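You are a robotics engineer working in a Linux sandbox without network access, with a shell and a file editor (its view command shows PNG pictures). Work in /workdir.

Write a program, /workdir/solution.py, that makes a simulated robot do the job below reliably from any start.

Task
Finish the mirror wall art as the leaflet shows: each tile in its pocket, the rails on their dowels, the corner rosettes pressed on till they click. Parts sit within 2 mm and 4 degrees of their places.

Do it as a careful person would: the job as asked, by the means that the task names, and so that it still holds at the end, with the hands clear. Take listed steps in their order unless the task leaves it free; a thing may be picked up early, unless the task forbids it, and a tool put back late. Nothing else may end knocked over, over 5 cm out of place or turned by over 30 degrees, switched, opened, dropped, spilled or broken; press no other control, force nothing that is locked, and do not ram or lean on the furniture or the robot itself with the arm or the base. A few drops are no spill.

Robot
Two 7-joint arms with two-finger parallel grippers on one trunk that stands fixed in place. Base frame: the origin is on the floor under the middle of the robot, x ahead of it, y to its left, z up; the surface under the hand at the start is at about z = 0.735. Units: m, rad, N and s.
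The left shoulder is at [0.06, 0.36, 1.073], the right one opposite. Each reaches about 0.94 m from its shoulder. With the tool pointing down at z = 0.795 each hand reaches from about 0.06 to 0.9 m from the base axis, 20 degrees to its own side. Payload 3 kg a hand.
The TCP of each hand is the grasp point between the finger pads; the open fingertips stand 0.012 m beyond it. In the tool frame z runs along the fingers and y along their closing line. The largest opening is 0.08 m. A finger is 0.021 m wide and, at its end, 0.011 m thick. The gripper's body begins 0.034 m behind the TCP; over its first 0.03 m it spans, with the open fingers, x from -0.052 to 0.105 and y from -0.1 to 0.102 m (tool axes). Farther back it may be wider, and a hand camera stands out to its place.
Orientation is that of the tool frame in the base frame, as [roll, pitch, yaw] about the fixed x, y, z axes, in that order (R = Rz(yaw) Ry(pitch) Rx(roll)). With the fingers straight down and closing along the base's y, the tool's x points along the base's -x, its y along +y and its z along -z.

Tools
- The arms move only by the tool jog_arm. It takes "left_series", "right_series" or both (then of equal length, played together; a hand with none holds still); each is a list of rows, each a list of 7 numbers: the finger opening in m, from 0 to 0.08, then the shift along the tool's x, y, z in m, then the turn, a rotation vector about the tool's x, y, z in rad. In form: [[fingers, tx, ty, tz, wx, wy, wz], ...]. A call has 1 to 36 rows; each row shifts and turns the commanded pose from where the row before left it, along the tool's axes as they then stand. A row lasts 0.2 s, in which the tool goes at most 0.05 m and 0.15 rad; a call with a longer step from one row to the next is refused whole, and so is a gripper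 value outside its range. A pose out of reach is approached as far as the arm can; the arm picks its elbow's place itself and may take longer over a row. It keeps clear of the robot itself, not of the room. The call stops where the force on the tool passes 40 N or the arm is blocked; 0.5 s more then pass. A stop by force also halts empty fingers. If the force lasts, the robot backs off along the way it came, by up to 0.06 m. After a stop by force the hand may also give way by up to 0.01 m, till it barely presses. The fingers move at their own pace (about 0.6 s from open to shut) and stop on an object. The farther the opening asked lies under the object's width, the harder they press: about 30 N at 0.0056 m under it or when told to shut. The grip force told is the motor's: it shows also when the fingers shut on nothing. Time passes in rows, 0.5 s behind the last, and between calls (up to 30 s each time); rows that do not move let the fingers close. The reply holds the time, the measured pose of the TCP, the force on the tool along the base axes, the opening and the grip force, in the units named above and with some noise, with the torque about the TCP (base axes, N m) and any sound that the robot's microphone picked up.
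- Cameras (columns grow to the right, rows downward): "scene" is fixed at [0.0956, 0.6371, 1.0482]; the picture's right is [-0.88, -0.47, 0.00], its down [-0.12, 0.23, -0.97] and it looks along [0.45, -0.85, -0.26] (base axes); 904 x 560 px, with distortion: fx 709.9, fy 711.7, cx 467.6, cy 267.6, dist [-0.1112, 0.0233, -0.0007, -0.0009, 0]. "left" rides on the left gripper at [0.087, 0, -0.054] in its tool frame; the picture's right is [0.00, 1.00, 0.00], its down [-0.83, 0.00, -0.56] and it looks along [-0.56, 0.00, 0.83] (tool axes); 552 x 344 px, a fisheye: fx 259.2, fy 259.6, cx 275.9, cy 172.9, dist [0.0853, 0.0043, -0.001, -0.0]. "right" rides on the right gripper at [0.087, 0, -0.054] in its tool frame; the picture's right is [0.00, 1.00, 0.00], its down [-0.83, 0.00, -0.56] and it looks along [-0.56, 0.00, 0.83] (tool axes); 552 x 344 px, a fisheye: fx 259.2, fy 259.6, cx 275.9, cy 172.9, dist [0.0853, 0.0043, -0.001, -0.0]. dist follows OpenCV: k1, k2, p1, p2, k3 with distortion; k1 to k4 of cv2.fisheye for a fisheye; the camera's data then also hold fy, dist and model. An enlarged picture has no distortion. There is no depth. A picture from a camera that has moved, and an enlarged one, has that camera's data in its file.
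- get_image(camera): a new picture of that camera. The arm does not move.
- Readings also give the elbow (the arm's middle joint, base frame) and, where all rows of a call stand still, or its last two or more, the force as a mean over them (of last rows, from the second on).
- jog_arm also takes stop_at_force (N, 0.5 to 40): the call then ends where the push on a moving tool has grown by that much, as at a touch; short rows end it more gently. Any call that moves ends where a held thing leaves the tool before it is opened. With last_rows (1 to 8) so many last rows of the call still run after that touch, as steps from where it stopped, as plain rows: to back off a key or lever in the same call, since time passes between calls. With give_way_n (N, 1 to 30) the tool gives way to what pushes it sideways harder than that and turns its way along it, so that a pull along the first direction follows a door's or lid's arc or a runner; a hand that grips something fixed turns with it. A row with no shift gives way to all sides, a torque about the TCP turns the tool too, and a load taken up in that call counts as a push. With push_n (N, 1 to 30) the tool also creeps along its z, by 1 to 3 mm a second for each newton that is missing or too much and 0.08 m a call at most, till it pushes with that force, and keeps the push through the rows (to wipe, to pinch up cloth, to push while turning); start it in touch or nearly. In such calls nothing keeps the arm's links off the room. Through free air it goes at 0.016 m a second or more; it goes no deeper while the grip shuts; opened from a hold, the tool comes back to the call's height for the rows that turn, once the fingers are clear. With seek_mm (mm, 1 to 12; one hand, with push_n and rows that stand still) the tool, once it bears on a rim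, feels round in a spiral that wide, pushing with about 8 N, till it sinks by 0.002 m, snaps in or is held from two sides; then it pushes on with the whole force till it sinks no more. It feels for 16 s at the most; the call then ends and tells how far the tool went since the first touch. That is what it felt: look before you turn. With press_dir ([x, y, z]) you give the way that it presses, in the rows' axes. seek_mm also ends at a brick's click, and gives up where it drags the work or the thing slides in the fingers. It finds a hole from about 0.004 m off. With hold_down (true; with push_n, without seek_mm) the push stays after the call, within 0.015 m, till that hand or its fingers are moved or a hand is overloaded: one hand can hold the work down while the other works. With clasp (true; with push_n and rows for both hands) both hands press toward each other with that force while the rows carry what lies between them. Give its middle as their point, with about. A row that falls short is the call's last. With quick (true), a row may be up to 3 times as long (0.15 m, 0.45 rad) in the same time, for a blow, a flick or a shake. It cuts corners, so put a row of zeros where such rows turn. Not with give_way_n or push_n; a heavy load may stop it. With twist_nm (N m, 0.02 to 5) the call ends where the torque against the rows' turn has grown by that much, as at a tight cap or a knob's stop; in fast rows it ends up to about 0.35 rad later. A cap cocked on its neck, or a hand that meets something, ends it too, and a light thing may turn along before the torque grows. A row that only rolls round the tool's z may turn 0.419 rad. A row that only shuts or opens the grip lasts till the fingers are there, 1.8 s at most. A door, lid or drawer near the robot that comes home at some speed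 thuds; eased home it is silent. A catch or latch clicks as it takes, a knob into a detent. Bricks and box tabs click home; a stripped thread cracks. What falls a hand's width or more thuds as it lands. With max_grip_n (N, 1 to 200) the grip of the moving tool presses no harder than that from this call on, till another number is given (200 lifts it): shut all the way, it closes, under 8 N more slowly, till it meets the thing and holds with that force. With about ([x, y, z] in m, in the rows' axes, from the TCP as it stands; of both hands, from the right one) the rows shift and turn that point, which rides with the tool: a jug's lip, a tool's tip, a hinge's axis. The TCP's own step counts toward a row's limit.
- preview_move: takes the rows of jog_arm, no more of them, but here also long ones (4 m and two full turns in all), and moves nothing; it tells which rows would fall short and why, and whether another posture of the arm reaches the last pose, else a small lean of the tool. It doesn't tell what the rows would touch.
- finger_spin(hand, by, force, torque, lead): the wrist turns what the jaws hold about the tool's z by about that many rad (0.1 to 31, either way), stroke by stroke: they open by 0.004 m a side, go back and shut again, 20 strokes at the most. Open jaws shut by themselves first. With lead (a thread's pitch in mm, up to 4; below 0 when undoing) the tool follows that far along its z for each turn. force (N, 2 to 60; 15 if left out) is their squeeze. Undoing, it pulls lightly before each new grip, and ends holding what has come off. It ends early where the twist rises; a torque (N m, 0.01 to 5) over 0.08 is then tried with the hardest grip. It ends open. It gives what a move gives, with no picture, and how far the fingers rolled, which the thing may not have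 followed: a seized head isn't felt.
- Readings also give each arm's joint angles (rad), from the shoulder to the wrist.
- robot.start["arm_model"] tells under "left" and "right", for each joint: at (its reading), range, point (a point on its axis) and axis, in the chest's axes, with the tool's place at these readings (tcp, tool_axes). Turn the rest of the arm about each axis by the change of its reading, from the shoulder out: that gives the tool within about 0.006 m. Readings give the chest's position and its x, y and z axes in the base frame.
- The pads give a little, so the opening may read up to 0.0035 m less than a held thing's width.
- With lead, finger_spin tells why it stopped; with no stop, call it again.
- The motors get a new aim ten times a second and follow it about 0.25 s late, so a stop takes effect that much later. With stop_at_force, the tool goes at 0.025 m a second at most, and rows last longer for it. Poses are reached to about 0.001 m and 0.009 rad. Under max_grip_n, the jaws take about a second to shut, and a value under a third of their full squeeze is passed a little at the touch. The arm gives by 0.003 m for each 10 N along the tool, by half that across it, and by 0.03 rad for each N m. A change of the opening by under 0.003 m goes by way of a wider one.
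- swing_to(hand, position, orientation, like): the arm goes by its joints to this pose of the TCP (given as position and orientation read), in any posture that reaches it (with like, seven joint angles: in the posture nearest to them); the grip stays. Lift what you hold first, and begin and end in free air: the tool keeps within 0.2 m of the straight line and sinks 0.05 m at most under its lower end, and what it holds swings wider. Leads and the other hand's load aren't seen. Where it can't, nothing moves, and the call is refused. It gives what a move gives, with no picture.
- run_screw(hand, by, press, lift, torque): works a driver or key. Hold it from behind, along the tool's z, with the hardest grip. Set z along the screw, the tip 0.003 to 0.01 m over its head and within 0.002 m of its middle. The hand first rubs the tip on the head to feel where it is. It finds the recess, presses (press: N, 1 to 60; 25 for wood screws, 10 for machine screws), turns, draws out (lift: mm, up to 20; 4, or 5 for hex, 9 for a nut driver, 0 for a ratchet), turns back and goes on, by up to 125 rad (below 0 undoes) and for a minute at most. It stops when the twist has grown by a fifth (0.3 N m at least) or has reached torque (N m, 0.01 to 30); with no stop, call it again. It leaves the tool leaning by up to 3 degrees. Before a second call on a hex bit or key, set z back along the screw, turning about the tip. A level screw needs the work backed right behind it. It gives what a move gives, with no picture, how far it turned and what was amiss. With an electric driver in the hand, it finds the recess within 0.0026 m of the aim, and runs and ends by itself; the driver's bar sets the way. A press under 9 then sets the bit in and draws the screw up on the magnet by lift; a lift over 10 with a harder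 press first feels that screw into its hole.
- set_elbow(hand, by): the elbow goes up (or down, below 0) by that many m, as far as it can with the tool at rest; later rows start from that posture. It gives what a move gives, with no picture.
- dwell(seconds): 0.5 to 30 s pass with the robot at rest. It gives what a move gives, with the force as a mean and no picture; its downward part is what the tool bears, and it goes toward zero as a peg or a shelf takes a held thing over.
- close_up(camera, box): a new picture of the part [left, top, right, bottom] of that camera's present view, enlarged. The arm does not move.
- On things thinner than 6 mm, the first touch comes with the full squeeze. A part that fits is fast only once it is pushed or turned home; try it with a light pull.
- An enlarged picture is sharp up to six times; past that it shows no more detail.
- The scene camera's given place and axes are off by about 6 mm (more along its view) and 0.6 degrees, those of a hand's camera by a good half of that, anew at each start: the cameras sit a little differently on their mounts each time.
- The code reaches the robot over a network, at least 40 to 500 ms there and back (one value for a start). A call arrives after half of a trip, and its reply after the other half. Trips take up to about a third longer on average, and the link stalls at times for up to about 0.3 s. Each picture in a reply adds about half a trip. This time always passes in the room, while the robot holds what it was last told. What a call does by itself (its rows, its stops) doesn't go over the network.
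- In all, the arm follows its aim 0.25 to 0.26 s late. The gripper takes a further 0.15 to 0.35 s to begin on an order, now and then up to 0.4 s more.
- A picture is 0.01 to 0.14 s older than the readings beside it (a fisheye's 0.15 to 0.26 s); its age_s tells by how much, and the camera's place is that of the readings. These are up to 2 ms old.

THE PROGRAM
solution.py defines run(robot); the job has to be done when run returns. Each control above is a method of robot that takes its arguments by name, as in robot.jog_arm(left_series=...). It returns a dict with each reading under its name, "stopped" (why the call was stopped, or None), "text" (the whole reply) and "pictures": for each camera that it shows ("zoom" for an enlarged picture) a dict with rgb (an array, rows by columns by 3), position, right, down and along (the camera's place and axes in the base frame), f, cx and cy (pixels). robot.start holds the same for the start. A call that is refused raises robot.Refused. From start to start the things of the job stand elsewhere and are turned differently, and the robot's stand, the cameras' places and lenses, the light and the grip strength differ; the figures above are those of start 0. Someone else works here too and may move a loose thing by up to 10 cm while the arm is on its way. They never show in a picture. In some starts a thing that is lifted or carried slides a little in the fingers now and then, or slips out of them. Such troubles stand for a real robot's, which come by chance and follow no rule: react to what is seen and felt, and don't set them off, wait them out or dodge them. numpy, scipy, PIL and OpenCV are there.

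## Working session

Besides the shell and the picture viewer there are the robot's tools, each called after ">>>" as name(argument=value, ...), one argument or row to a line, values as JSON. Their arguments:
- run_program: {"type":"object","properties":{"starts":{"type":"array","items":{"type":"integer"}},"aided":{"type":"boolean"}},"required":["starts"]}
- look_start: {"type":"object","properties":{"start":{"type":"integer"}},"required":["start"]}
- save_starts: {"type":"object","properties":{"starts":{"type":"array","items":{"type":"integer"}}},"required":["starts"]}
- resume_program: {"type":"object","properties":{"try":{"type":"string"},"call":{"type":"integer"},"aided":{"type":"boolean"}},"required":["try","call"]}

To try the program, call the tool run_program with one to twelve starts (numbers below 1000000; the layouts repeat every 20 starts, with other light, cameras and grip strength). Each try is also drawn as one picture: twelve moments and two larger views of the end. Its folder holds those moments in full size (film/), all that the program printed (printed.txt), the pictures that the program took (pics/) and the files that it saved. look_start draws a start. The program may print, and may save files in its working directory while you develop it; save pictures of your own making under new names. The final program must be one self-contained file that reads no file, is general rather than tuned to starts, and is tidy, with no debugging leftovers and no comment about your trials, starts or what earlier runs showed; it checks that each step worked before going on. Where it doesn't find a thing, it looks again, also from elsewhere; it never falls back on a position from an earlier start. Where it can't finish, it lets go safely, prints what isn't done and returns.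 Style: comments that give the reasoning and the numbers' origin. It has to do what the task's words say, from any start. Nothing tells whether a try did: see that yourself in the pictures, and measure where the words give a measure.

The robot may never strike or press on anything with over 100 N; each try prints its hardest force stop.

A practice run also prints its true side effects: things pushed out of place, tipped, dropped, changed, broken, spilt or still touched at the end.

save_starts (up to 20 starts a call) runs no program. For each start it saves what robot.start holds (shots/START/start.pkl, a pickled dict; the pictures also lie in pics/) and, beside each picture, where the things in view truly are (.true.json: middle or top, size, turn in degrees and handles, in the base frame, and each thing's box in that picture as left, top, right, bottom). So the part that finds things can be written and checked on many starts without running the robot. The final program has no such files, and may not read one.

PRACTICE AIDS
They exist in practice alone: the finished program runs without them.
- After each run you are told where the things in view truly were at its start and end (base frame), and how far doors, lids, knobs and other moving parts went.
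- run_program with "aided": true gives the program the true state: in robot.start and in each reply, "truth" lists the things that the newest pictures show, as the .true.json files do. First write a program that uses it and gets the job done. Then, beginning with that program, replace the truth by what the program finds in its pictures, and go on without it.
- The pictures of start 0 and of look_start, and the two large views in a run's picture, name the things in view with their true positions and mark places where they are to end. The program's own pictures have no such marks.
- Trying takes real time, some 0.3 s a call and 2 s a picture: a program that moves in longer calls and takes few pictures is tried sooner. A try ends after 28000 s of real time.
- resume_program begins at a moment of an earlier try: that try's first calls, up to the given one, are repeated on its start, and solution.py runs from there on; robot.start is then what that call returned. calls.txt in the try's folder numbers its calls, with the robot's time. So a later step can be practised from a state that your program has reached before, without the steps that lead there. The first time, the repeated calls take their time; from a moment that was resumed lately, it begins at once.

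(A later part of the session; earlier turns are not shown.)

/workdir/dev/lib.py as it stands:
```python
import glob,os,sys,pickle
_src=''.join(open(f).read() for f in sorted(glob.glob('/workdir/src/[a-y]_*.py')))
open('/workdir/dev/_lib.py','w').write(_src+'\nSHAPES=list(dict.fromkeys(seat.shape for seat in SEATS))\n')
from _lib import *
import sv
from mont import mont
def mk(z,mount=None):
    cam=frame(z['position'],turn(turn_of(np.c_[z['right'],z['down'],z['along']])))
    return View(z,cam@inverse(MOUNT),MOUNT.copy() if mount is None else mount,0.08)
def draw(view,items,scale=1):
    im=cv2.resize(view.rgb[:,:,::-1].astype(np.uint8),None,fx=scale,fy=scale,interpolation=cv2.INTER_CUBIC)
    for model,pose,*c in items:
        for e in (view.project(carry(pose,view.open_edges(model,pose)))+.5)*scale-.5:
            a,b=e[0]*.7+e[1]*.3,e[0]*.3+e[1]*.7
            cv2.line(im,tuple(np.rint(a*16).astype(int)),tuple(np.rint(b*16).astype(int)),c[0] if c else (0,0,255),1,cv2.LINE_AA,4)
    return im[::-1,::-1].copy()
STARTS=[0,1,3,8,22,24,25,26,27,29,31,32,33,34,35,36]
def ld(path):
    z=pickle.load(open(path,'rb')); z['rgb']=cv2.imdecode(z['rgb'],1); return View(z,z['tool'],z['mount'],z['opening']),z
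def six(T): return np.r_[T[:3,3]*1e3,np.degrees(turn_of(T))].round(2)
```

```bash
cd /workdir; cat src/[a-y]_*.py > solution.py; cat dev/an76.py; echo ------; cat dev/an64.py; echo ------; cat dev/xtilt.py; echo -----; cat runs/058_start2*/tilt.txt | cut -c1-260
```

```text
from an64 import *
import json
def measure(view,panel,seat,filled):
    shape,pose=seat.shape,panel@seat.pose
    if not view.inside(view.project(carry(pose,shape.corners)),4).all(): return None
    covers=view.fingers()+[s.at(panel) for s in panel_with(set(filled)-{seat}).solids]
    swing=1/shape.radius
    fit,match=fit_pose(view,shape,pose,sliding(2*MM,2*MM*swing),sliding(4*MM,3*MM*swing),covers)
    off=np.linalg.norm(carry(fit,shape.corners)-carry(pose,shape.corners),axis=1).max()
    c=carry(inverse(pose),view.camera[:3,3])
    return c[0]/c[2],c[1]/c[2],c[2],match,off*1e3,view.f/np.linalg.norm(c)*1e-3
if __name__=='__main__':
  panel=flat(0.555,-0.289,np.radians(-87.7))
  for n in (105,125,135,186,189,192,247,275,284,299,307,324,335,345,359,372,386,394,409,417,433,441,459,467,483,490,504,508,526,540,550,565,577,592):
    z=json.load(open(f'/workdir/runs/057_start208/pics/{n:03d}_zoom.json')); z['rgb']=cv2.imread(f'/workdir/runs/057_start208/pics/{n:03d}_zoom.png')[:,:,::-1]
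    v=mk(z); filled=[SEATS[3]] if n<130 else SEATS[:4] if n<260 else SEATS[:7] if n<370 else SEATS[:10]
    p,m=fit_pose(v,panel_with(filled),panel,sliding(0.01,0.05,0.01,0.02),sliding(0.012,0.03,0.012))
    print(n,round(m,2),six(inverse(panel)@p).round(1)[:3],[(i,np.round(r,2).tolist()) for i in (3,1) if (r:=measure(v,p,SEATS[i],filled))])
------
from lib import *
import re,glob,time
N={s.name:s for u in SHAPES for s in [u]+u.fallen}
def room_of(run):
    s=pickle.load(open(sorted(glob.glob(f'/workdir/runs/{run}/state*.pkl'))[0],'rb')); r=Room.__new__(Room); r.front,r.end=s['room']['front'],s['room']['end']; r.leaflets=[Solid(c) for c in s['leaflets']]; return r
if __name__=='__main__':
  ims=[]
  for run,n,true in (('050_start125',156,(655,-350)),('050_start125',142,(655,-350)),('050_start131',185,(430,-170)),('050_start131',205,(430,-170)),('050_start131',222,(430,-170)),('050_start131',242,(430,-170))):
    v,z=ld(f'/workdir/runs/{run}/v{n}.pkl'); room=room_of(run); seats=[SEATS[i] for i in z['filled']]
    g=find_aloft(v,[],flat(true[0]/1e3,true[1]/1e3),0.03,np.pi,N['rosette'],room,z['panel'],seats)
    print(run,n,[(round(float(m),2),s.name,six(p).round(0).tolist()) for m,s,p in g[:3]])
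    im=draw(v,[(s,p) for m,s,p in g[:1]],2); c=(np.array(im.shape[1::-1])-2*v.project(np.array([true[0]/1e3,true[1]/1e3,0.765]))).astype(int)
    r=140 if n!=142 else 300
    im=im[max(0,c[1]-r):c[1]+r,max(0,c[0]-r):c[0]+r]; ims.append(cv2.resize(im,(450,450)))
  cv2.imwrite('o.png',mont(ims,3))
------
# dev: sets tiles off on purpose and photographs the result from several sides
class _Done(Exception): pass
_ins=Job.insert
def _natural(j): return j.panel[0,3]<0.36 and j.panel[1,3]<-0.23
def insert(self,arm,seat,goal):
    if seat.shape.kind!='tile' or _natural(self): return _ins(self,arm,seat,goal)
    shape,thing=seat.shape,arm.load; place=inverse(self.panel)@goal; rng=np.random.default_rng(int(abs(arm.position[0])*1e6))
    self.travel(arm,shifted(goal@inverse(arm.held),UP*(CRUISE-0.01-goal[2,3])),rest=3)
    view=self.look_in_hand(arm); self.track_panel(view,[shape.hull.at(view.tool@arm.held)])
    dx,dy=rng.choice([-1,1])*rng.uniform(1.2,2.8),rng.uniform(-.5,.5); goal=self.panel@place
    above=goal@flat(dx*MM,dy*MM,0,7.9*MM)@inverse(arm.held)
    if not arm.jog(arm.rows([above],5*MM),stop_at_force=6): arm.settle(above)
    r=self.push_home(arm,seat,goal)
    if not r: arm.lower((arm.pose@arm.held)[2,3]-goal[2,3],12)
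    left=(arm.pose@arm.held)[2,3]-goal[2,3]; inhand=arm.look(); self.let_go(arm); self.things.remove(thing)
    pose=self.panel@seat.pose; yaw=wrap(2*yaw_of(pose)+np.pi)/2; views=[]
    for by,pitch in ((0,0.3),(0,0.0),(0,-0.25),(np.pi,0.0)):
        vantage=camera_pose(pose[:3,3],0.24,yaw+by,pitch)
        if arm.strain(vantage)<0.1 and clearance(hand_solids(vantage,OPEN),self.obstacles(),0.015)>=0.015 and self.can_do(arm,vantage,[],0.0):
            arm.grip=OPEN; self.travel(arm,vantage,rest=3); v=arm.look(carry(pose,ring(circle(0.09,8),0.01)))
            self.track_panel(v,[shape.hull.at(pose)]); views.append((v.n,round(by,1),pitch))
    tr=arm.robot.get_image(camera='scene').get('truth',[]) or _TR[0]
    t=min([t for t in tr if 'tile' in t['name']],key=lambda t:apart(t['centre'],pose[:3,3]))
    with open('tilt.txt','a') as f: print((SEATS.index(seat),round(float(dx),1),bool(r),round(float(left)*1e3,1),t['centre'][2],t.get('tilt'),round(apart(t['centre'],pose[:3,3])*1e3),inhand.n,views),file=f)
    self.filled.append(seat); raise _Done
Job.insert=insert
_mount=Job.mount
def mount(self,thing,need):
    try: return _mount(self,thing,need)
    except _Done: return True
Job.mount=mount
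_mn2=Job.mount_next
def mount_next(self):
    if len(self.filled)>=(14 if _natural(self) else 10): self.setbacks=99; raise Trouble('dev stop')
    _mn2(self)
Job.mount_next=mount_next
_jog=Arm.jog
def jog(self,rows,**o):
    if 'push_n' not in o: return _jog(self,rows,**o)
    z=self.pose
    try: return _jog(self,rows,**o)
    finally: log('   pushed',len(rows),z,self.pose,self.reply[self.side+'_ft_force'],self.reply['text'][:0],self.joints)
Arm.jog=jog
-----
(1, 1.7, False, 4.1, 0.761, 5, 1, 19, [(20, 0, 0.3), (21, 0, 0.0), (22, 0, -0.25), (23, 3.1, 0.0)])
(2, -2.6, False, 3.8, 0.761, 6, 2, 27, [(28, 0, 0.3), (29, 0, 0.0), (30, 0, -0.25), (31, 3.1, 0.0)])
(3, 1.9, False, 4.3, 0.761, 5, 0, 35, [(36, 0, 0.3)])
(0, -1.9, True, -0.1, 0.758, 0, 1, 49, [(50, 0, 0.3), (51, 0, 0.0), (52, 3.1, 0.0)])
(4, -2.5, False, 4.5, 0.758, 0, 0, 58, [(59, 0, 0.3), (60, 0, 0.0), (61, 3.1, 0.0)])
(5, -2.3, True, 0.5, 0.758, 0, 0, 64, [(65, 0, 0.3), (66, 0, 0.0), (67, 3.1, 0.0)])
(6, 2.3, True, 0.3, 0.758, 0, 3, 72, [(73, 0, 0.3), (74, 0, 0.0)])
(9, -2.4, True, 0.1, 0.758, 0, 4, 78, [(79, 0, 0.3)])
(8, 2.6, False, 5.1, 0.761, 12, 5, 84, [(85, 0, 0.3)])
(7, -1.6, True, -0.9, 0.758, 0, 1, 90, [(91, 0, 0.3)])
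(1, 2.8, False, 4.2, 0.761, 5, 0, 20, [(21, 0, 0.3), (22, 0, 0.0), (23, 0, -0.25)])
(3, 1.5, True, -0.8, 0.758, 0, 3, 26, [(27, 0, 0.3), (28, 0, 0.0), (29, 0, -0.25), (30, 3.1, 0.0)])
(2, 2.5, True, 0.8, 0.758, 0, 4, 34, [(35, 0, 0.3), (36, 0, 0.0), (37, 0, -0.25), (38, 3.1, 0.0)])
(0, 2.5, False, 4.8, 0.761, 7, 3, 42, [(43, 0, 0.3), (44, 0, 0.0), (45, 0, -0.25)])
(5, -2.5, False, 4.8, 0.761, 10, 3, 50, [(51, 0, 0.3), (52, 0, 0.0)])
(4, 1.8, True, -0.3, 0.758, 0, 2, 56, [(57, 0, 0.3), (58, 0, 0.0)])
(6, -2.6, False, 4.8, 0.758, 0, 1, 72, [(73, 0, 0.3), (74, 0, 0.0), (75, 3.1, 0.0)])
(8, -1.8, True, -0.3, 0.758, 0, 2, 80, [(81, 0, 0.0), (82, 0, -0.25)])
(7, 1.8, False, 5.4, 0.761, 6, 1, 86, [(87, 0, 0.3), (88, 0, 0.0), (89, 0, -0.25)])
(9, -1.6, True, -0.2, 0.758, 0, 4, 93, [(94, 0, 0.3), (95, 0, 0.0), (96, 0, -0.25), (97, 3.1, 0.0)])
(3, 2.8, True, 2.4, 0.758, 0, 3, 19, [(20, 0, 0.0)])
(1, 2.1, True, 2.1, 0.758, 0, 2, 24, [(25, 0, 0.3), (26, 0, 0.0), (27, 3.1, 0.0)])
(0, -2.7, False, 4.9, 0.761, 6, 2, 31, [(32, 0, 0.3), (33, 0, 0.0), (34, 3.1, 0.0)])
(2, 2.5, False, 3.4, 0.758, 0, 4, 38, [(39, 0, 0.3), (40, 0, 0.0), (41, 3.1, 0.0)])
(6, -2.5, False, 4.8, 0.761, 6, 0, 47, [(48, 0, 0.3), (49, 0, 0.0), (50, 3.1, 0.0)])
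(5, 1.8, True, -1.0, 0.758, 0, 1, 53, [(54, 0, 0.3), (55, 0, 0.0), (56, 3.1, 0.0)])
(4, -1.8, True, -0.4, 0.758, 0, 1, 61, [(62, 0, 0.3), (63, 0, 0.0), (64, 3.1, 0.0)])
(8, -2.4, False, 3.9, 0.758, 0, 3, 68, [(69, 0, 0.3)])
(7, -2.4, False, 4.4, 0.758, 0, 1, 74, [(75, 0, 0.3)])
(9, -1.5, True, -0.3, 0.758, 0, 3, 89, [(90, 0, 0.3)])
(0, -2.3, False, 4.4, 0.761, 7, 3, 18, [(19, 0, 0.0), (20, 0, -0.25)])
(3, 2.0, False, 3.7, 0.761, 5, 2, 24, [(25, 0, 0.3), (26, 0, 0.0), (27, 0, -0.25)])
(2, 2.7, False, 4.5, 0.761, 7, 5, 31, [(32, 0, 0.3), (33, 0, 0.0), (34, 0, -0.25)])
(1, 2.8, False, 5.3, 0.761, 5, 2, 38, [(39, 0, 0.3), (40, 0, 0.0), (41, 0, -0.25)])
(4, -2.3, False, 4.3, 0.761, 8, 2, 47, [(48, 0, 0.0), (49, 0, -0.25)])
(6, 2.3, False, 3.7, 0.758, 0, 1, 54, [(55, 0, 0.3), (56, 0, 0.0), (57, 0, -0.25)])
(5, -2.6, True, -0.1, 0.758, 0, 1, 62, [(63, 0, 0.3), (64, 0, 0.0), (65, 0, -0.25)])
(8, 2.5, False, 5.0, 0.758, 0, 3, 70, [(71, 0, 0.3), (72, 0, 0.0), (73, 0, -0.25)])
(7, -2.2, True, 0.0, 0.758, 0, 2, 76, [(77, 0, 0.3), (78, 0, 0.0)])
(9, -2.7, False, 5.0, 0.761, 7, 5, 82, [(83, 0, 0.3), (84, 0, 0.0), (85, 0, -0.25)])
(2, 2.7, True, 1.0, 0.758, 0, 4, 20, [(21, 0, 0.3), (22, 0, 0.0), (23, 3.1, 0.0)])
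(3, 1.5, True, -0.1, 0.758, 0, 2, 26, [(27, 0, 0.3), (28, 0, 0.0), (29, 3.1, 0.0)])
(0, -1.9, False, 0.7, 0.758, 0, 1, 33, [(34, 0, 0.3), (35, 0, 0.0), (36, 3.1, 0.0)])
(1, 1.5, True, -0.7, 0.758, 0, 2, 40, [(41, 0, 0.3), (42, 0, 0.0), (43, 3.1, 0.0)])
(4, 1.3, True, -0.0, 0.758, 0, 1, 48, [(49, 0, 0.3), (50, 0, 0.0), (51, 3.1, 0.0)])
(5, -1.7, False, 4.9, 0.761, 10, 3, 54, [(55, 0, 0.3), (56, 0, 0.0), (57, 3.1, 0.0)])
(6, 1.4, True, -0.4, 0.758, 0, 2, 61, [(62, 0, 0.3), (63, 0, 0.0), (64, 3.1, 0.0)])
(9, 1.3, True, -0.1, 0.758, 0, 3, 68, [(69, 0, 0.3), (70, 3.1, 0.0)])
(7, 2.6, False, 4.1, 0.761, 6, 1, 74, [(75, 0, 0.3), (76, 3.1, 0.0)])
(8, 2.1, True, -0.1, 0.758, 0, 4, 80, [(81, 0, 0.3), (82, 3.1, 0.0)])
```

```bash
cd /workdir; cat src/f_plan.py | sed -n 1,140p; nproc
```

```text
# ---------------------------------------------------------------- planning

HOVER = 0.03                                       # the last look before a grasp is from this far above it
# Fingertips above a part's foot: as low as the panel's face and the rails allow when the part is seated.
TIPS = {"tile": 6.8 * MM, "rail": 13.6 * MM, "rosette": 24 * MM}
# The grips (yaw, place along it, lean) from which a fallen part is stood up. A rail is taken off its middle, to leave
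# room for the other hand. A rosette has to be turned by up to 1.2 rad, and the hand can lean from -0.5 to 0.9 rad.
TURNING = {"tile": [(0, 0, 0), (np.pi, 0, 0)], "rail": [(0, -60, 0), (np.pi, 60, 0)],
           "rosette": [(0, 5, 0.8), (np.pi, 5, -0.35)]}
SLIDING = 0.55                                     # friction of the parts on the table, felt while dragging one


def tips_down(yaw, bearing, lean):
    """A leaning tool whose shut fingers have the middle of their lowest edge at the origin."""
    tool = hand_pose((0, 0, 0), yaw, toward(bearing, lean))
    tips = carry(tool, np.vstack([pad.corners for pad in finger_solids(0)[:2]]))
    return shifted(tool, -tips[tips[:, 2] < tips[:, 2].min() + 0.1 * MM].mean(0))


@functools.lru_cache
def grips(shape, ferrying=False, aloft=False):
    """The tool's poses in a part's frame, each with a cost. The fingers close across the parallel sides.

    For reach the hand may lean, best with the camera's side raised. A part that is only moved on the
    table may be taken lower down and at more of a slant.
    """
    yaws = np.arange(0, 2 * np.pi, np.pi if shape.period else np.pi / 8)
    alongs = {"tile": (5,), "rail": (12, 24, 45, 65) if ferrying else (12, 24), "rosette": ()}[shape.kind]
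    leans = np.arange(-4, 7) / 8 if ferrying else (0, 0.25) if shape.kind == "tile" else (0, 0.25, 0.5)
    choices, found = itertools.product(yaws, [0, *alongs, *-np.array(alongs)], leans), []
    tips = 3 * MM if ferrying and not aloft and shape.kind != "rosette" else TIPS[shape.kind]
    if shape.upright is not shape:                 # two hands on a tile's 14 mm leave 1.6 mm between their tips
        choices, tips = choices if ferrying else TURNING[shape.kind], (7.8 if shape.kind == "tile" else 7) * MM
    for yaw, along, lean in choices:
        tool = hand_pose((along * MM * bool(shape.period), 0, 0), yaw, toward(yaw + np.pi, lean))
        tool = shifted(tool, UP * (tips - carry(tool, finger_solids(0)[0].corners)[:, 2].min()))
        if clearance([solid.at(tool) for solid in HAND], [shape.hull], 3 * MM) >= 3 * MM:
            found.append((3 * abs(along) * MM / shape.radius + (3 if shape.kind == "tile" else 1) * abs(lean), tool))
    return found


class Bench:
    """What is known of the table, and the ways to move in it. Nothing in here moves the robot."""

    def __init__(self, arms):
        self.arms = arms
        self.pillars = [column(arm.shoulder + ring(circle(0.08, 8), 0), 0, arm.shoulder[2] + 0.07) for arm in arms]
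        self.room = self.panel = None
        self.things, self.filled = [], []
        self.setbacks = 0                          # since a part last went in

    def empty(self):
        return [seat for seat in SEATS if seat not in self.filled]

    def fixtures(self):
        return [self.room.wall] + self.room.leaflets + self.pillars

    def loose(self, but=None):
        return [thing.solid for thing in self.things if thing is not but]

    def built(self):
        """The panel and the parts on it."""
        return ([solid.at(self.panel) for solid in PANEL.solids] +
                [seat.shape.hull.at(self.panel @ seat.pose) for seat in self.filled])

    def obstacles(self, but=None):
        return self.fixtures() + self.loose(but) + self.built() + [self.room.slab]

    def margin(self, solids, obstacles):
        """The room to spare, up to 4 mm. The arm is good to 1.5 mm; wall and leaflets are known to 3 mm."""
        return min(clearance(solids, self.fixtures(), 8.5 * MM) - 3 * MM, clearance(solids, obstacles, 5.5 * MM)) - 1.5 * MM

    def route(self, arm, start, goal, thing=None, held=None):
        """Up, across and down, or None if there is no room. The hand turns on the way, or else at a place
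        where it can: at either end, in the open, or drawn back from between the leaflets."""
        body, obstacles = HAND + finger_solids(OPEN) + ([thing.shape.hull.at(held)] if thing else []), self.obstacles(thing)

        def room(poses):
            return min(clearance([solid.at(pose) for solid in body], obstacles, 0.012) for pose in poses)

        ends = first, last = [shifted(pose, UP * max(0.0, CRUISE - min(solid.at(pose).box[0][2] for solid in body)))
                              for pose in (start, goal)]
        height, strain = max(first[2, 3], last[2, 3]), max(0.1, *map(arm.strain, ends))
        places = [last[:3, 3], first[:3, 3], (first + last)[:3, 3] / 2, (0.42, -0.2, height + 0.03)]
        places += [end[:3, 3] - 0.2 * heading(bearing) for end in ends if end[0, 3] > 0.5 for bearing in (0, 0.35, -0.35)]
        best, chosen, most = -np.inf, None, room(ends)
        for stops in [[]] + [[frame((*place[:2], max(height, place[2])), end[:3, :3]) for end in ends] for place in places]:
            poses = arm.along([first, *stops, last])
            spare = room(poses)
            score = spare - 0.016 * np.clip(max(map(arm.strain, poses)) - strain, 0, 0.5)
            if spare > min(4 * MM, most - 1 * MM) and score > best + 1 * MM:
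                best, chosen = score, [first, *stops, last, goal]
            if best >= most:
                break
        return chosen

    def retreat(self, arm, pose):
        """The way from a pose back to the stage, where the arm can change its posture."""
        return self.route(arm, pose, arm.stage(pose))

    def leeway(self, arm, way, postures=None):
        """The room that the arm's links have to spare on a way: from its present posture, or from each of others."""
        if postures is None:
            return self.leeway(arm, [arm.pose, *way], arm.joints[None])[0]
        return arm.linkage.play(postures, arm.along(way), self.obstacles(arm.load))

    def vantages(self, arm, target, radius, yaw=None):
        """Poses from which the camera has a thing of this size in sight, the nearest and steepest first."""
        yaw, obstacles = arm.bearing(target) if yaw is None else yaw, self.obstacles()
        for farther, (by, pitch) in itertools.product((0, 0.06, 0.14), (
                (0, 0.3), (0.6, 0.1), (-0.6, 0.1), (0, 0.0), (1.3, 0.1), (-1.3, 0.1), (0, 0.65), (0, -0.25),
                (2.2, 0.0), (0, 1.0), (1.0, 1.0))):
            pose = camera_pose(target, 0.15 + radius + farther, yaw + by, pitch)
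            if arm.strain(pose) < 0.1 and clearance(hand_solids(pose, OPEN), obstacles, 0.015) >= 0.015:
                yield pose

    def picks(self, arm, thing, pose, ferrying=False):
        """The ways to take a thing that stands at a pose, as (cost, grip, opening), the best first."""
        found, obstacles = [], self.obstacles(thing)
        for cost, grip in grips(thing.shape, ferrying, thing.aloft):
            strain = arm.strain(pose @ grip)
            for spare in (12 * MM, 6 * MM, 4 * MM) if strain < 1 else ():
                opening = thing.shape.width + spare
                margin = self.margin(hand_solids(pose @ grip, opening), obstacles)
                if margin > 0:
                    found.append((cost + strain - (margin + spare / 3) / (4 * MM), grip, opening))
                    break
        return sorted(found, key=lambda item: item[0])

    def onto_seats(self, arm, thing, pose):
        """The ways from a pose straight to an empty seat, as (cost, grip, opening, goal, seat), the best first."""
        shape, ways, obstacles = thing.shape, [], self.loose(thing) + [self.room.slab]
        seats = [seat for seat in self.empty() if seat.shape is shape]
        for (cost, grip, opening), seat, yaw in itertools.product(
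                self.picks(arm, thing, pose), seats, np.arange(0, 6.28, shape.period or np.pi / 4)):
            goal = self.panel @ seat.pose @ flat(0, 0, yaw, 0)
            strain, turning = arm.strain(goal @ grip), abs(arm.wrist_yaw(goal @ grip) - arm.wrist_yaw(pose @ grip))
            if strain < 1:
2
```

```bash
cd /workdir; cat src/b_kit.py; sed -n 1,150p src/c_vision.py
```

```text
# ---------------------------------------------------------------- the kit
# All measures of the kit, in mm, are taken from calibrated close-ups of its parts. The panel's
# frame has its origin under the panel's middle, x along its length and z up, as the leaflet draws it.

BASE, FACE = (148.5, 108.5, 9), (125, 85, 21.4)    # half length, half width, height of the rim
LEDGE, POCKET_FLOOR = 9, 16                        # the heights at which rails and rosettes, and tiles, sit
PLAY = 0.6                                         # on each side of a tile
ROW_TURN = np.radians(12)
# Leaflet step, colour, the row's offset and width, then the pocket's middle along the row,
# its length at half width, and the slant of its two ends in degrees.
TILES = [
    (2, "silver", 0, 30, -76.45, 40.6, 25, -25),
    (2, "gold", 0, 30, -26.06, 51.7, -25, 11),
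    (2, "silver", 0, 30, 24.05, 39.6, 11, -31),
    (2, "black", 0, 30, 72.4, 48.65, -31, 18),
    (3, "gold", 42, 20, -73.05, 37.7, -27, 31),
    (3, "black", 42, 20, -34.05, 31.7, 31, -21.5),
    (3, "silver", 42, 20, 10.0, 47.65, -22, 35),
    (4, "black", -43, 24, -15.0, 45.8, -30, 18.5),
    (4, "silver", -43, 24, 28.6, 32.6, 18.5, 40),
    (4, "gold", -43, 24, 71.55, 44.8, 40, -22),
]
BEVEL = 1.5                                        # it leads a part in, round its foot or its holes, unseen from above
TILE_RINGS = [(0, BEVEL), (0, 12.4), (1.6, 14)]    # inset and height
RAIL_RINGS = [(9, 1.6), (9, 19.2), (5.4, 22)]      # half width and height
LONG_RAIL, SHORT_RAIL, RAIL_SEAM = 243, 163, 9.5   # the lengths, and the height of a line round the sides
STUD = (136, 96)                                   # the rails' dowels stand on the lines between the studs
STUD_HEAD = (3, 20)                                # radius and height of its bright outline
ROSETTE_RINGS = [[(13.5, 1.7), (13.5, 23.2)],      # radius and height: stem, cap and gem
                 [(18, 23.2), (18, 31.2), (16.5, 32.7)],
                 [(13.2, 34.1), (7.8, 38.2)]]
# How far above its seat a part can come to rest: on the pocket's rim, on the dowels, on the stud or the rails' ends.
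RESTS = {"tile": [5.4 * MM], "rail": [9 * MM], "rosette": [13 * MM, 22 * MM]}


class Model:
    """A thing's shape: the edges that a picture can show, and the solids that it fills."""

    def __init__(self, edges, solids, faint=3.0):
        self.edges, self.solids = edges, solids
        self.faint = faint                         # the slope of colour, per pixel, that counts as half an edge


class Shape(Model):
    """One sort of part, with its origin under its middle and x along its length.

    It is made of layers, each the hull of some rings of points. Seams are lines on it that are no bends.
    """

    def __init__(self, kind, name, colour, layers, period, seams=()):
        layers = [[points * MM for points in rings] for rings in layers]
        solids = [Solid(np.vstack(rings)) for rings in layers]
        lines = [line for rings in layers for points in rings for line in sides(points)]
        if kind != "rosette":
            lines += [line for lower, upper in zip(layers[0], layers[0][1:]) for line in zip(lower, upper)]
            lines = [line for line in lines if solids[0].bends_at(np.mean(line, 0))]
        super().__init__(chop(lines + [line * MM for line in seams], (3.5 if kind == "tile" else 5) * MM), solids)
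        self.kind, self.name, self.colour = kind, name, colour
        self.period = period                       # the turn after which it looks the same, 0 if round
        self.corners = np.vstack([solid.corners for solid in solids])
        self.width, self.height = np.ptp(self.corners[:, 1]), self.corners[:, 2].max()
        self.radius = np.hypot(*self.corners[:, :2].T).max()
        self.hull = column(self.corners, 0, self.height)
        self.ends = Model(self.edges[np.ptp(self.edges[..., 0], axis=1) < 1e-6], solids)
        # A part that has fallen over counts as a shape of its own. fall is the upright part's pose in it,
        # and righting its own pose after the next turn toward standing.
        self.upright, self.fallen, self.fall, self.righting = self, [], np.eye(4), np.eye(4)

    def may_lie(self, how, rotation, share, period, layers, seams=np.zeros((0, 2, 3))):
        """Adds the shape that the part has when it is turned over by a rotation vector. One turn undoes a share of that."""
        fall = laid(np.vstack(sum(layers, [])), rotation)
        layers = [[carry(fall, points) for points in rings] for rings in layers]
        shape = Shape(self.kind, f"{self.name} {how}", self.colour, layers, period, carry(fall, seams))
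        shape.upright, shape.fall = self, frame(fall[:3, 3] * MM, fall[:3, :3])
        shape.righting = laid(shape.corners, -share * np.array(rotation))
        self.fallen.append(shape)


class Seat:
    """A place on the panel, the shape that belongs there and the leaflet's step that puts it there."""

    def __init__(self, step, shape, pose):
        self.step, self.shape, self.pose = step, shape, pose


def build_kit():
    """The panel's model and its seats in the leaflet's order."""
    seats, lines = [], []
    for step, colour, offset, width, middle, length, left, right in TILES:
        half, slants = width / 2 + PLAY, np.tan(np.radians([left, right]))
        pocket = np.array([[-length / 2 - half * slants[0], -half], [length / 2 - half * slants[1], -half],
                           [length / 2 + half * slants[1], half], [-length / 2 + half * slants[0], half]])
        rings = [ring(inset(pocket, PLAY + by), z) for by, z in TILE_RINGS]
        tile = Shape("tile", f"{colour} tile {np.ptp(rings[0][:, 0]):.0f} x {width}", colour, [rings], 2 * np.pi)
        tile.may_lie("upside down", (0, np.pi, 0), 1, 2 * np.pi, [[ring(inset(pocket, PLAY + BEVEL), 0), *rings]])
        pose = flat(0, 0, ROW_TURN, 0) @ flat(middle * MM, offset * MM, 0, POCKET_FLOOR * MM)
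        seats.append(Seat(step, tile, pose))
        lines += sides(carry(pose, ring(pocket, FACE[2] - POCKET_FLOOR) * MM))
    for name, length, (x, y), yaw in (("long rail", LONG_RAIL, (0, STUD[1]), 0),
                                      ("short rail", SHORT_RAIL, (STUD[0], 0), np.pi / 2)):
        rail = Shape("rail", name, "gold", [[ring(rectangle(length / 2, half), z) for half, z in RAIL_RINGS]], np.pi)
        rings = [ring(rectangle(length / 2, half), z) for half, z in [(9, 0)] + RAIL_RINGS[1:]]
        for how, quarters in (("on its side", 1), ("on its other side", -1), ("upside down", 2)):
            rail.may_lie(how, (quarters * np.pi / 2, 0, 0), 1 / abs(quarters), 2 * np.pi, [rings],
                         sides(ring(rectangle(length / 2, 9), RAIL_SEAM)))
        seats += [Seat(5, rail, flat(side * x * MM, side * y * MM, yaw, LEDGE * MM)) for side in (1, -1)]
    layers = [[ring(circle(radius), z) for radius, z in rings] for rings in ROSETTE_RINGS]
    rosette = Shape("rosette", "rosette", "gold", layers, 0)
    # Lying, it rests on the rims of stem and cap, and shows their flanks as lines. It need only be turned past
    # its balance: by its middle's height, it falls upright from 0.55 rad, and on its side from 2.1 rad.
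    flanks = [(rings[0][point], rings[1][point]) for rings in layers[:2] for point in (6, 18)]
    rosette.may_lie("on its side", (0, 1.35, 0), 0.8, 2 * np.pi, layers, flanks)
    rosette.may_lie("with its stem propped up", (0, 1.7, 0), 0.2, 2 * np.pi, layers, flanks)
    rosette.may_lie("upside down", (0, np.pi, 0), 0.38, 0, layers)
    seats += [Seat(6, rosette, flat(x * MM, y * MM, 0, LEDGE * MM)) for x, y in rectangle(*STUD)]
    slabs = [[ring(rectangle(x, y), z) * MM for z in (0, top)] for x, y, top in (BASE, FACE)]
    lines += sides(slabs[1][1]) + sides(slabs[0][1]) + sides(slabs[0][0])
    lines += [line for stud in rectangle(*STUD) for line in sides(ring(circle(STUD_HEAD[0], 12) + stud, STUD_HEAD[1]) * MM)]
    return Model(chop(lines, 7 * MM), [Solid(np.vstack(rings)) for rings in slabs], faint=7.0), seats


PANEL, SEATS = build_kit()


def panel_with(seats):
    """The model of the panel with the parts in these seats. Tiles have play, so their edges are left out."""
    edges = [carry(seat.pose, seat.shape.edges[::2]) for seat in seats if seat.shape.kind != "tile"]
    return Model(np.vstack([PANEL.edges] + edges),
                 PANEL.solids + [solid.at(seat.pose) for seat in seats for solid in seat.shape.solids], PANEL.faint)


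# ---------------------------------------------------------------- pictures

# A hand camera's place and axes (right, down, along) in the tool's frame, as the robot gives them.
MOUNT = frame((0.0868, 0, -0.054), np.array([[0, 1, 0], [-0.8269, 0, -0.5624], [-0.5624, 0, 0.8269]]).T)
MOUNT[:3, :3] = turn(turn_of(MOUNT))


@functools.lru_cache
def finger_solids(opening, margin=0.0):
    """The fingers in the tool's frame: 21 mm wide and 11 mm thick at the end. Pictures show them thicker above it."""
    pad = [(12 * MM + margin, 11 * MM), (9 * MM, 15 * MM), (-4 * MM, 16.5 * MM)]       # z and thickness
    shank = [(-4 * MM, 18 * MM), (-34 * MM, 28 * MM)]
    return [Solid([(x * (10.5 * MM + margin), side * y, z) for x in (-1, 1) for z, thick in part
                   for y in (opening / 2 - margin, opening / 2 + thick + margin)])
            for part in (pad, shank) for side in (-1, 1)]


class View:
    """An enlarged picture (it has no distortion) with the pose of the tool that took it."""

    def __init__(self, picture, tool, mount, opening):
        self.rgb = np.asarray(picture["rgb"], np.float32)
        # The root evens out the contrast between the black tiles and the glare of the mirrors.
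        self.tone = cv2.GaussianBlur(16 * np.sqrt(self.rgb + 4), (0, 0), 0.7)
        self.logs = np.log(cv2.GaussianBlur(self.rgb, (0, 0), 1.0) + 6)
        self.heeded = np.ones(self.rgb.shape[:2], np.float32)     # 0 where a search is not to look
        self.faint = 0.0                           # raised where fainter edges than this are only the ground's pattern
        self.f = picture["f"]
        self.centre = np.array([picture["cx"], picture["cy"]]) - 0.5
        self.tool, self.mount, self.opening = tool, mount, opening

    @property
    def camera(self):
        return self.tool @ self.mount

    def pixels(self, seen):
        """Pixels of points that are given in the camera's frame."""
        return self.centre + self.f * seen[..., :2] / np.maximum(seen[..., 2:], 0.01)

    def project(self, points):
        return self.pixels(carry(inverse(self.camera), points))

    def inside(self, pixels, border=0):
        return ((pixels >= border) & (pixels <= np.array(self.rgb.shape[1::-1]) - 1 - border)).all(-1)

    def on_level(self, pixels, z):
        """Where the rays through these pixels meet the height z."""
        rays = (np.asarray(pixels, float) - self.centre) / self.f
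        rays = np.concatenate([rays, np.ones_like(rays[..., :1])], -1) @ self.camera[:3, :3].T
        return self.camera[:3, 3] + rays * (z - self.camera[2, 3]) / np.minimum(rays[..., 2:], -1e-3)

    def fingers(self):
        return [solid.at(self.tool) for solid in finger_solids(self.opening, 1.5 * MM)]

    def open_edges(self, model, pose, covers=()):
        """The model's edges that are in the picture and neither behind itself nor behind the covers."""
        middles = carry(pose, model.edges.mean(1))
        ends = self.project(carry(pose, model.edges))
        seen = self.inside(ends, 4).all(1) & (np.linalg.norm(ends[:, 1] - ends[:, 0], axis=1) > 1.5)
        for solid in [solid.at(pose) for solid in model.solids] + list(covers):
            seen &= ~solid.hides(self.camera[:3, 3], middles)
        return model.edges[seen]

    def slopes(self, ends, reach):
        """How steeply the colour changes across short lines, every half pixel up to reach to either side."""
        along = ends[:, 1] - ends[:, 0]
        across = along[:, ::-1] * [-1, 1] / np.linalg.norm(along, axis=1)[:, None]
        offsets = np.arange(-2 * reach - 1, 2 * reach + 2) / 2
        spots = ends[:, None, 0] + along[:, None] * np.linspace(0.1, 0.9, 7)[:, None]
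        spots = spots[:, :, None] + across[:, None, None] * offsets[:, None]
        tones = sample(self.tone, spots.reshape(-1, len(offsets), 2)).reshape(len(ends), 7, -1, 3).mean(1)
        return np.linalg.norm(tones[:, 2:] - tones[:, :-2], axis=2), across


def sample(image, pixels, how=cv2.INTER_LINEAR):
    return cv2.remap(image, pixels.astype(np.float32), None, how, borderMode=cv2.BORDER_REPLICATE)


def strength(slope, faint):
    """Between 0 and 1, so that one glaring edge counts no more than one that is just clear."""
    return slope ** 2 / (slope ** 2 + faint ** 2)


def fit_pose(view, model, pose, spread, span=(), covers=None):
    """Corrects a thing's pose till its edges lie on those in the picture.

    spread tells how far off the pose may be, as shifts and turns along the thing's own axes.
    A grid search as wide as span comes first, because the two lines of a bevel would trap a plain
    descent. Returns the pose and the match: the share of the edges that the picture confirms.
    """
    edges = view.open_edges(model, pose, view.fingers() if covers is None else covers)
    if len(edges) < 8:
        return pose, 0.0
    start, numbers = inverse(view.camera) @ pose, np.zeros(6)

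    def measure(edges, reach):
        """The picture's edges near each piece: their weight, their offset, and how the piece moves."""
        ends, *moved = [view.pixels(carry(start @ nudge(numbers + step), edges))
                        for step in 1e-5 * np.eye(7, 6, -1)]
        slope, across = view.slopes(ends, reach)
        left, middle, right = slope[:, :-2], slope[:, 1:-1], slope[:, 2:]
        bend = np.minimum(left - 2 * middle + right, -1e-6)
        where = (np.arange(1, 4 * reach) - 2 * reach + np.clip((left - right) / (2 * bend), -0.5, 0.5)) / 2
        # A weak ripple beside a strong edge is only that edge's fringe.
        fringe = np.sqrt(middle / (ndimage.maximum_filter1d(middle, 9, axis=1) + 1e-6))
        peaks = np.where((middle >= left) & (middle > right), strength(middle, max(model.faint, view.faint)) * fringe, 0)
        return peaks, where, np.einsum("kec,ec->ek", (np.array(moved) - ends).mean(2) / 1e-5, across)

    def nearest(peaks, where, expected, width):
        votes = peaks * np.exp(-0.5 * ((where - expected[:, None]) / width) ** 2)
        best = np.arange(len(votes)), votes.argmax(1)
        return where[best], votes[best]

    searched, few = np.flatnonzero(span), edges[::1 + len(edges) // 200]
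    span = np.array(span, float)[searched]
    while len(searched):
        pixels = np.abs(measure(few, 1)[2][:, searched]) * span
        reach, typical = int(min(pixels.sum(1).max(), 150)) + 4, np.percentile(pixels, 80, axis=0) + 1e-6
        step = 1.2
        while np.prod(2 * np.ceil(typical / step) + 1) > 20000:
            step *= 1.2
        counts = np.ceil(typical / step).astype(int)
        grid = np.stack(np.meshgrid(*[np.linspace(-1, 1, 2 * n + 1) for n in counts]), -1).reshape(-1, len(span)) * span
        peaks, _, gain = measure(few, reach)
        wide = ndimage.gaussian_filter1d(ndimage.maximum_filter1d(peaks, 2 * int(step) + 1, axis=1), step, axis=1)
        columns = np.rint(2 * gain[:, searched] @ grid.T).astype(int) + 2 * reach - 1
        scores = np.take_along_axis(wide, columns.clip(0, wide.shape[1] - 1), 1).mean(0)
        # Along edges whose ends are out of sight all places score alike; there the nearest wins.
        numbers[searched] += grid[(scores - 0.02 * np.linalg.norm(grid / span, axis=1)).argmax()]
        if step < 1.8:
            break
        span *= 2.0 / counts.clip(4)
    stiffness = np.maximum(spread, 1e-6) ** -2.0
    for widths in ((2.5, 2.0, 1.5), (1.2, 1.0, 1.0, 1.0)):
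        peaks, where, gain = measure(edges, 8)
        change = np.zeros(6)
        for width in widths:
            offset, weight = nearest(peaks, where, gain @ change, width)
            change = np.linalg.solve(gain.T @ (gain * weight[:, None]) + np.diag(stiffness),
                                     gain.T @ (offset * weight) - numbers * stiffness)
        numbers += change
    return pose @ nudge(numbers), float(nearest(peaks, where, gain @ change, 1.2)[1].mean())


def sliding(shift, yaw, lift=0.0, tilt=0.0):
    """The six numbers of spread or span for a thing that stands upright."""
    return np.array([shift, shift, lift, tilt, tilt, yaw])
```

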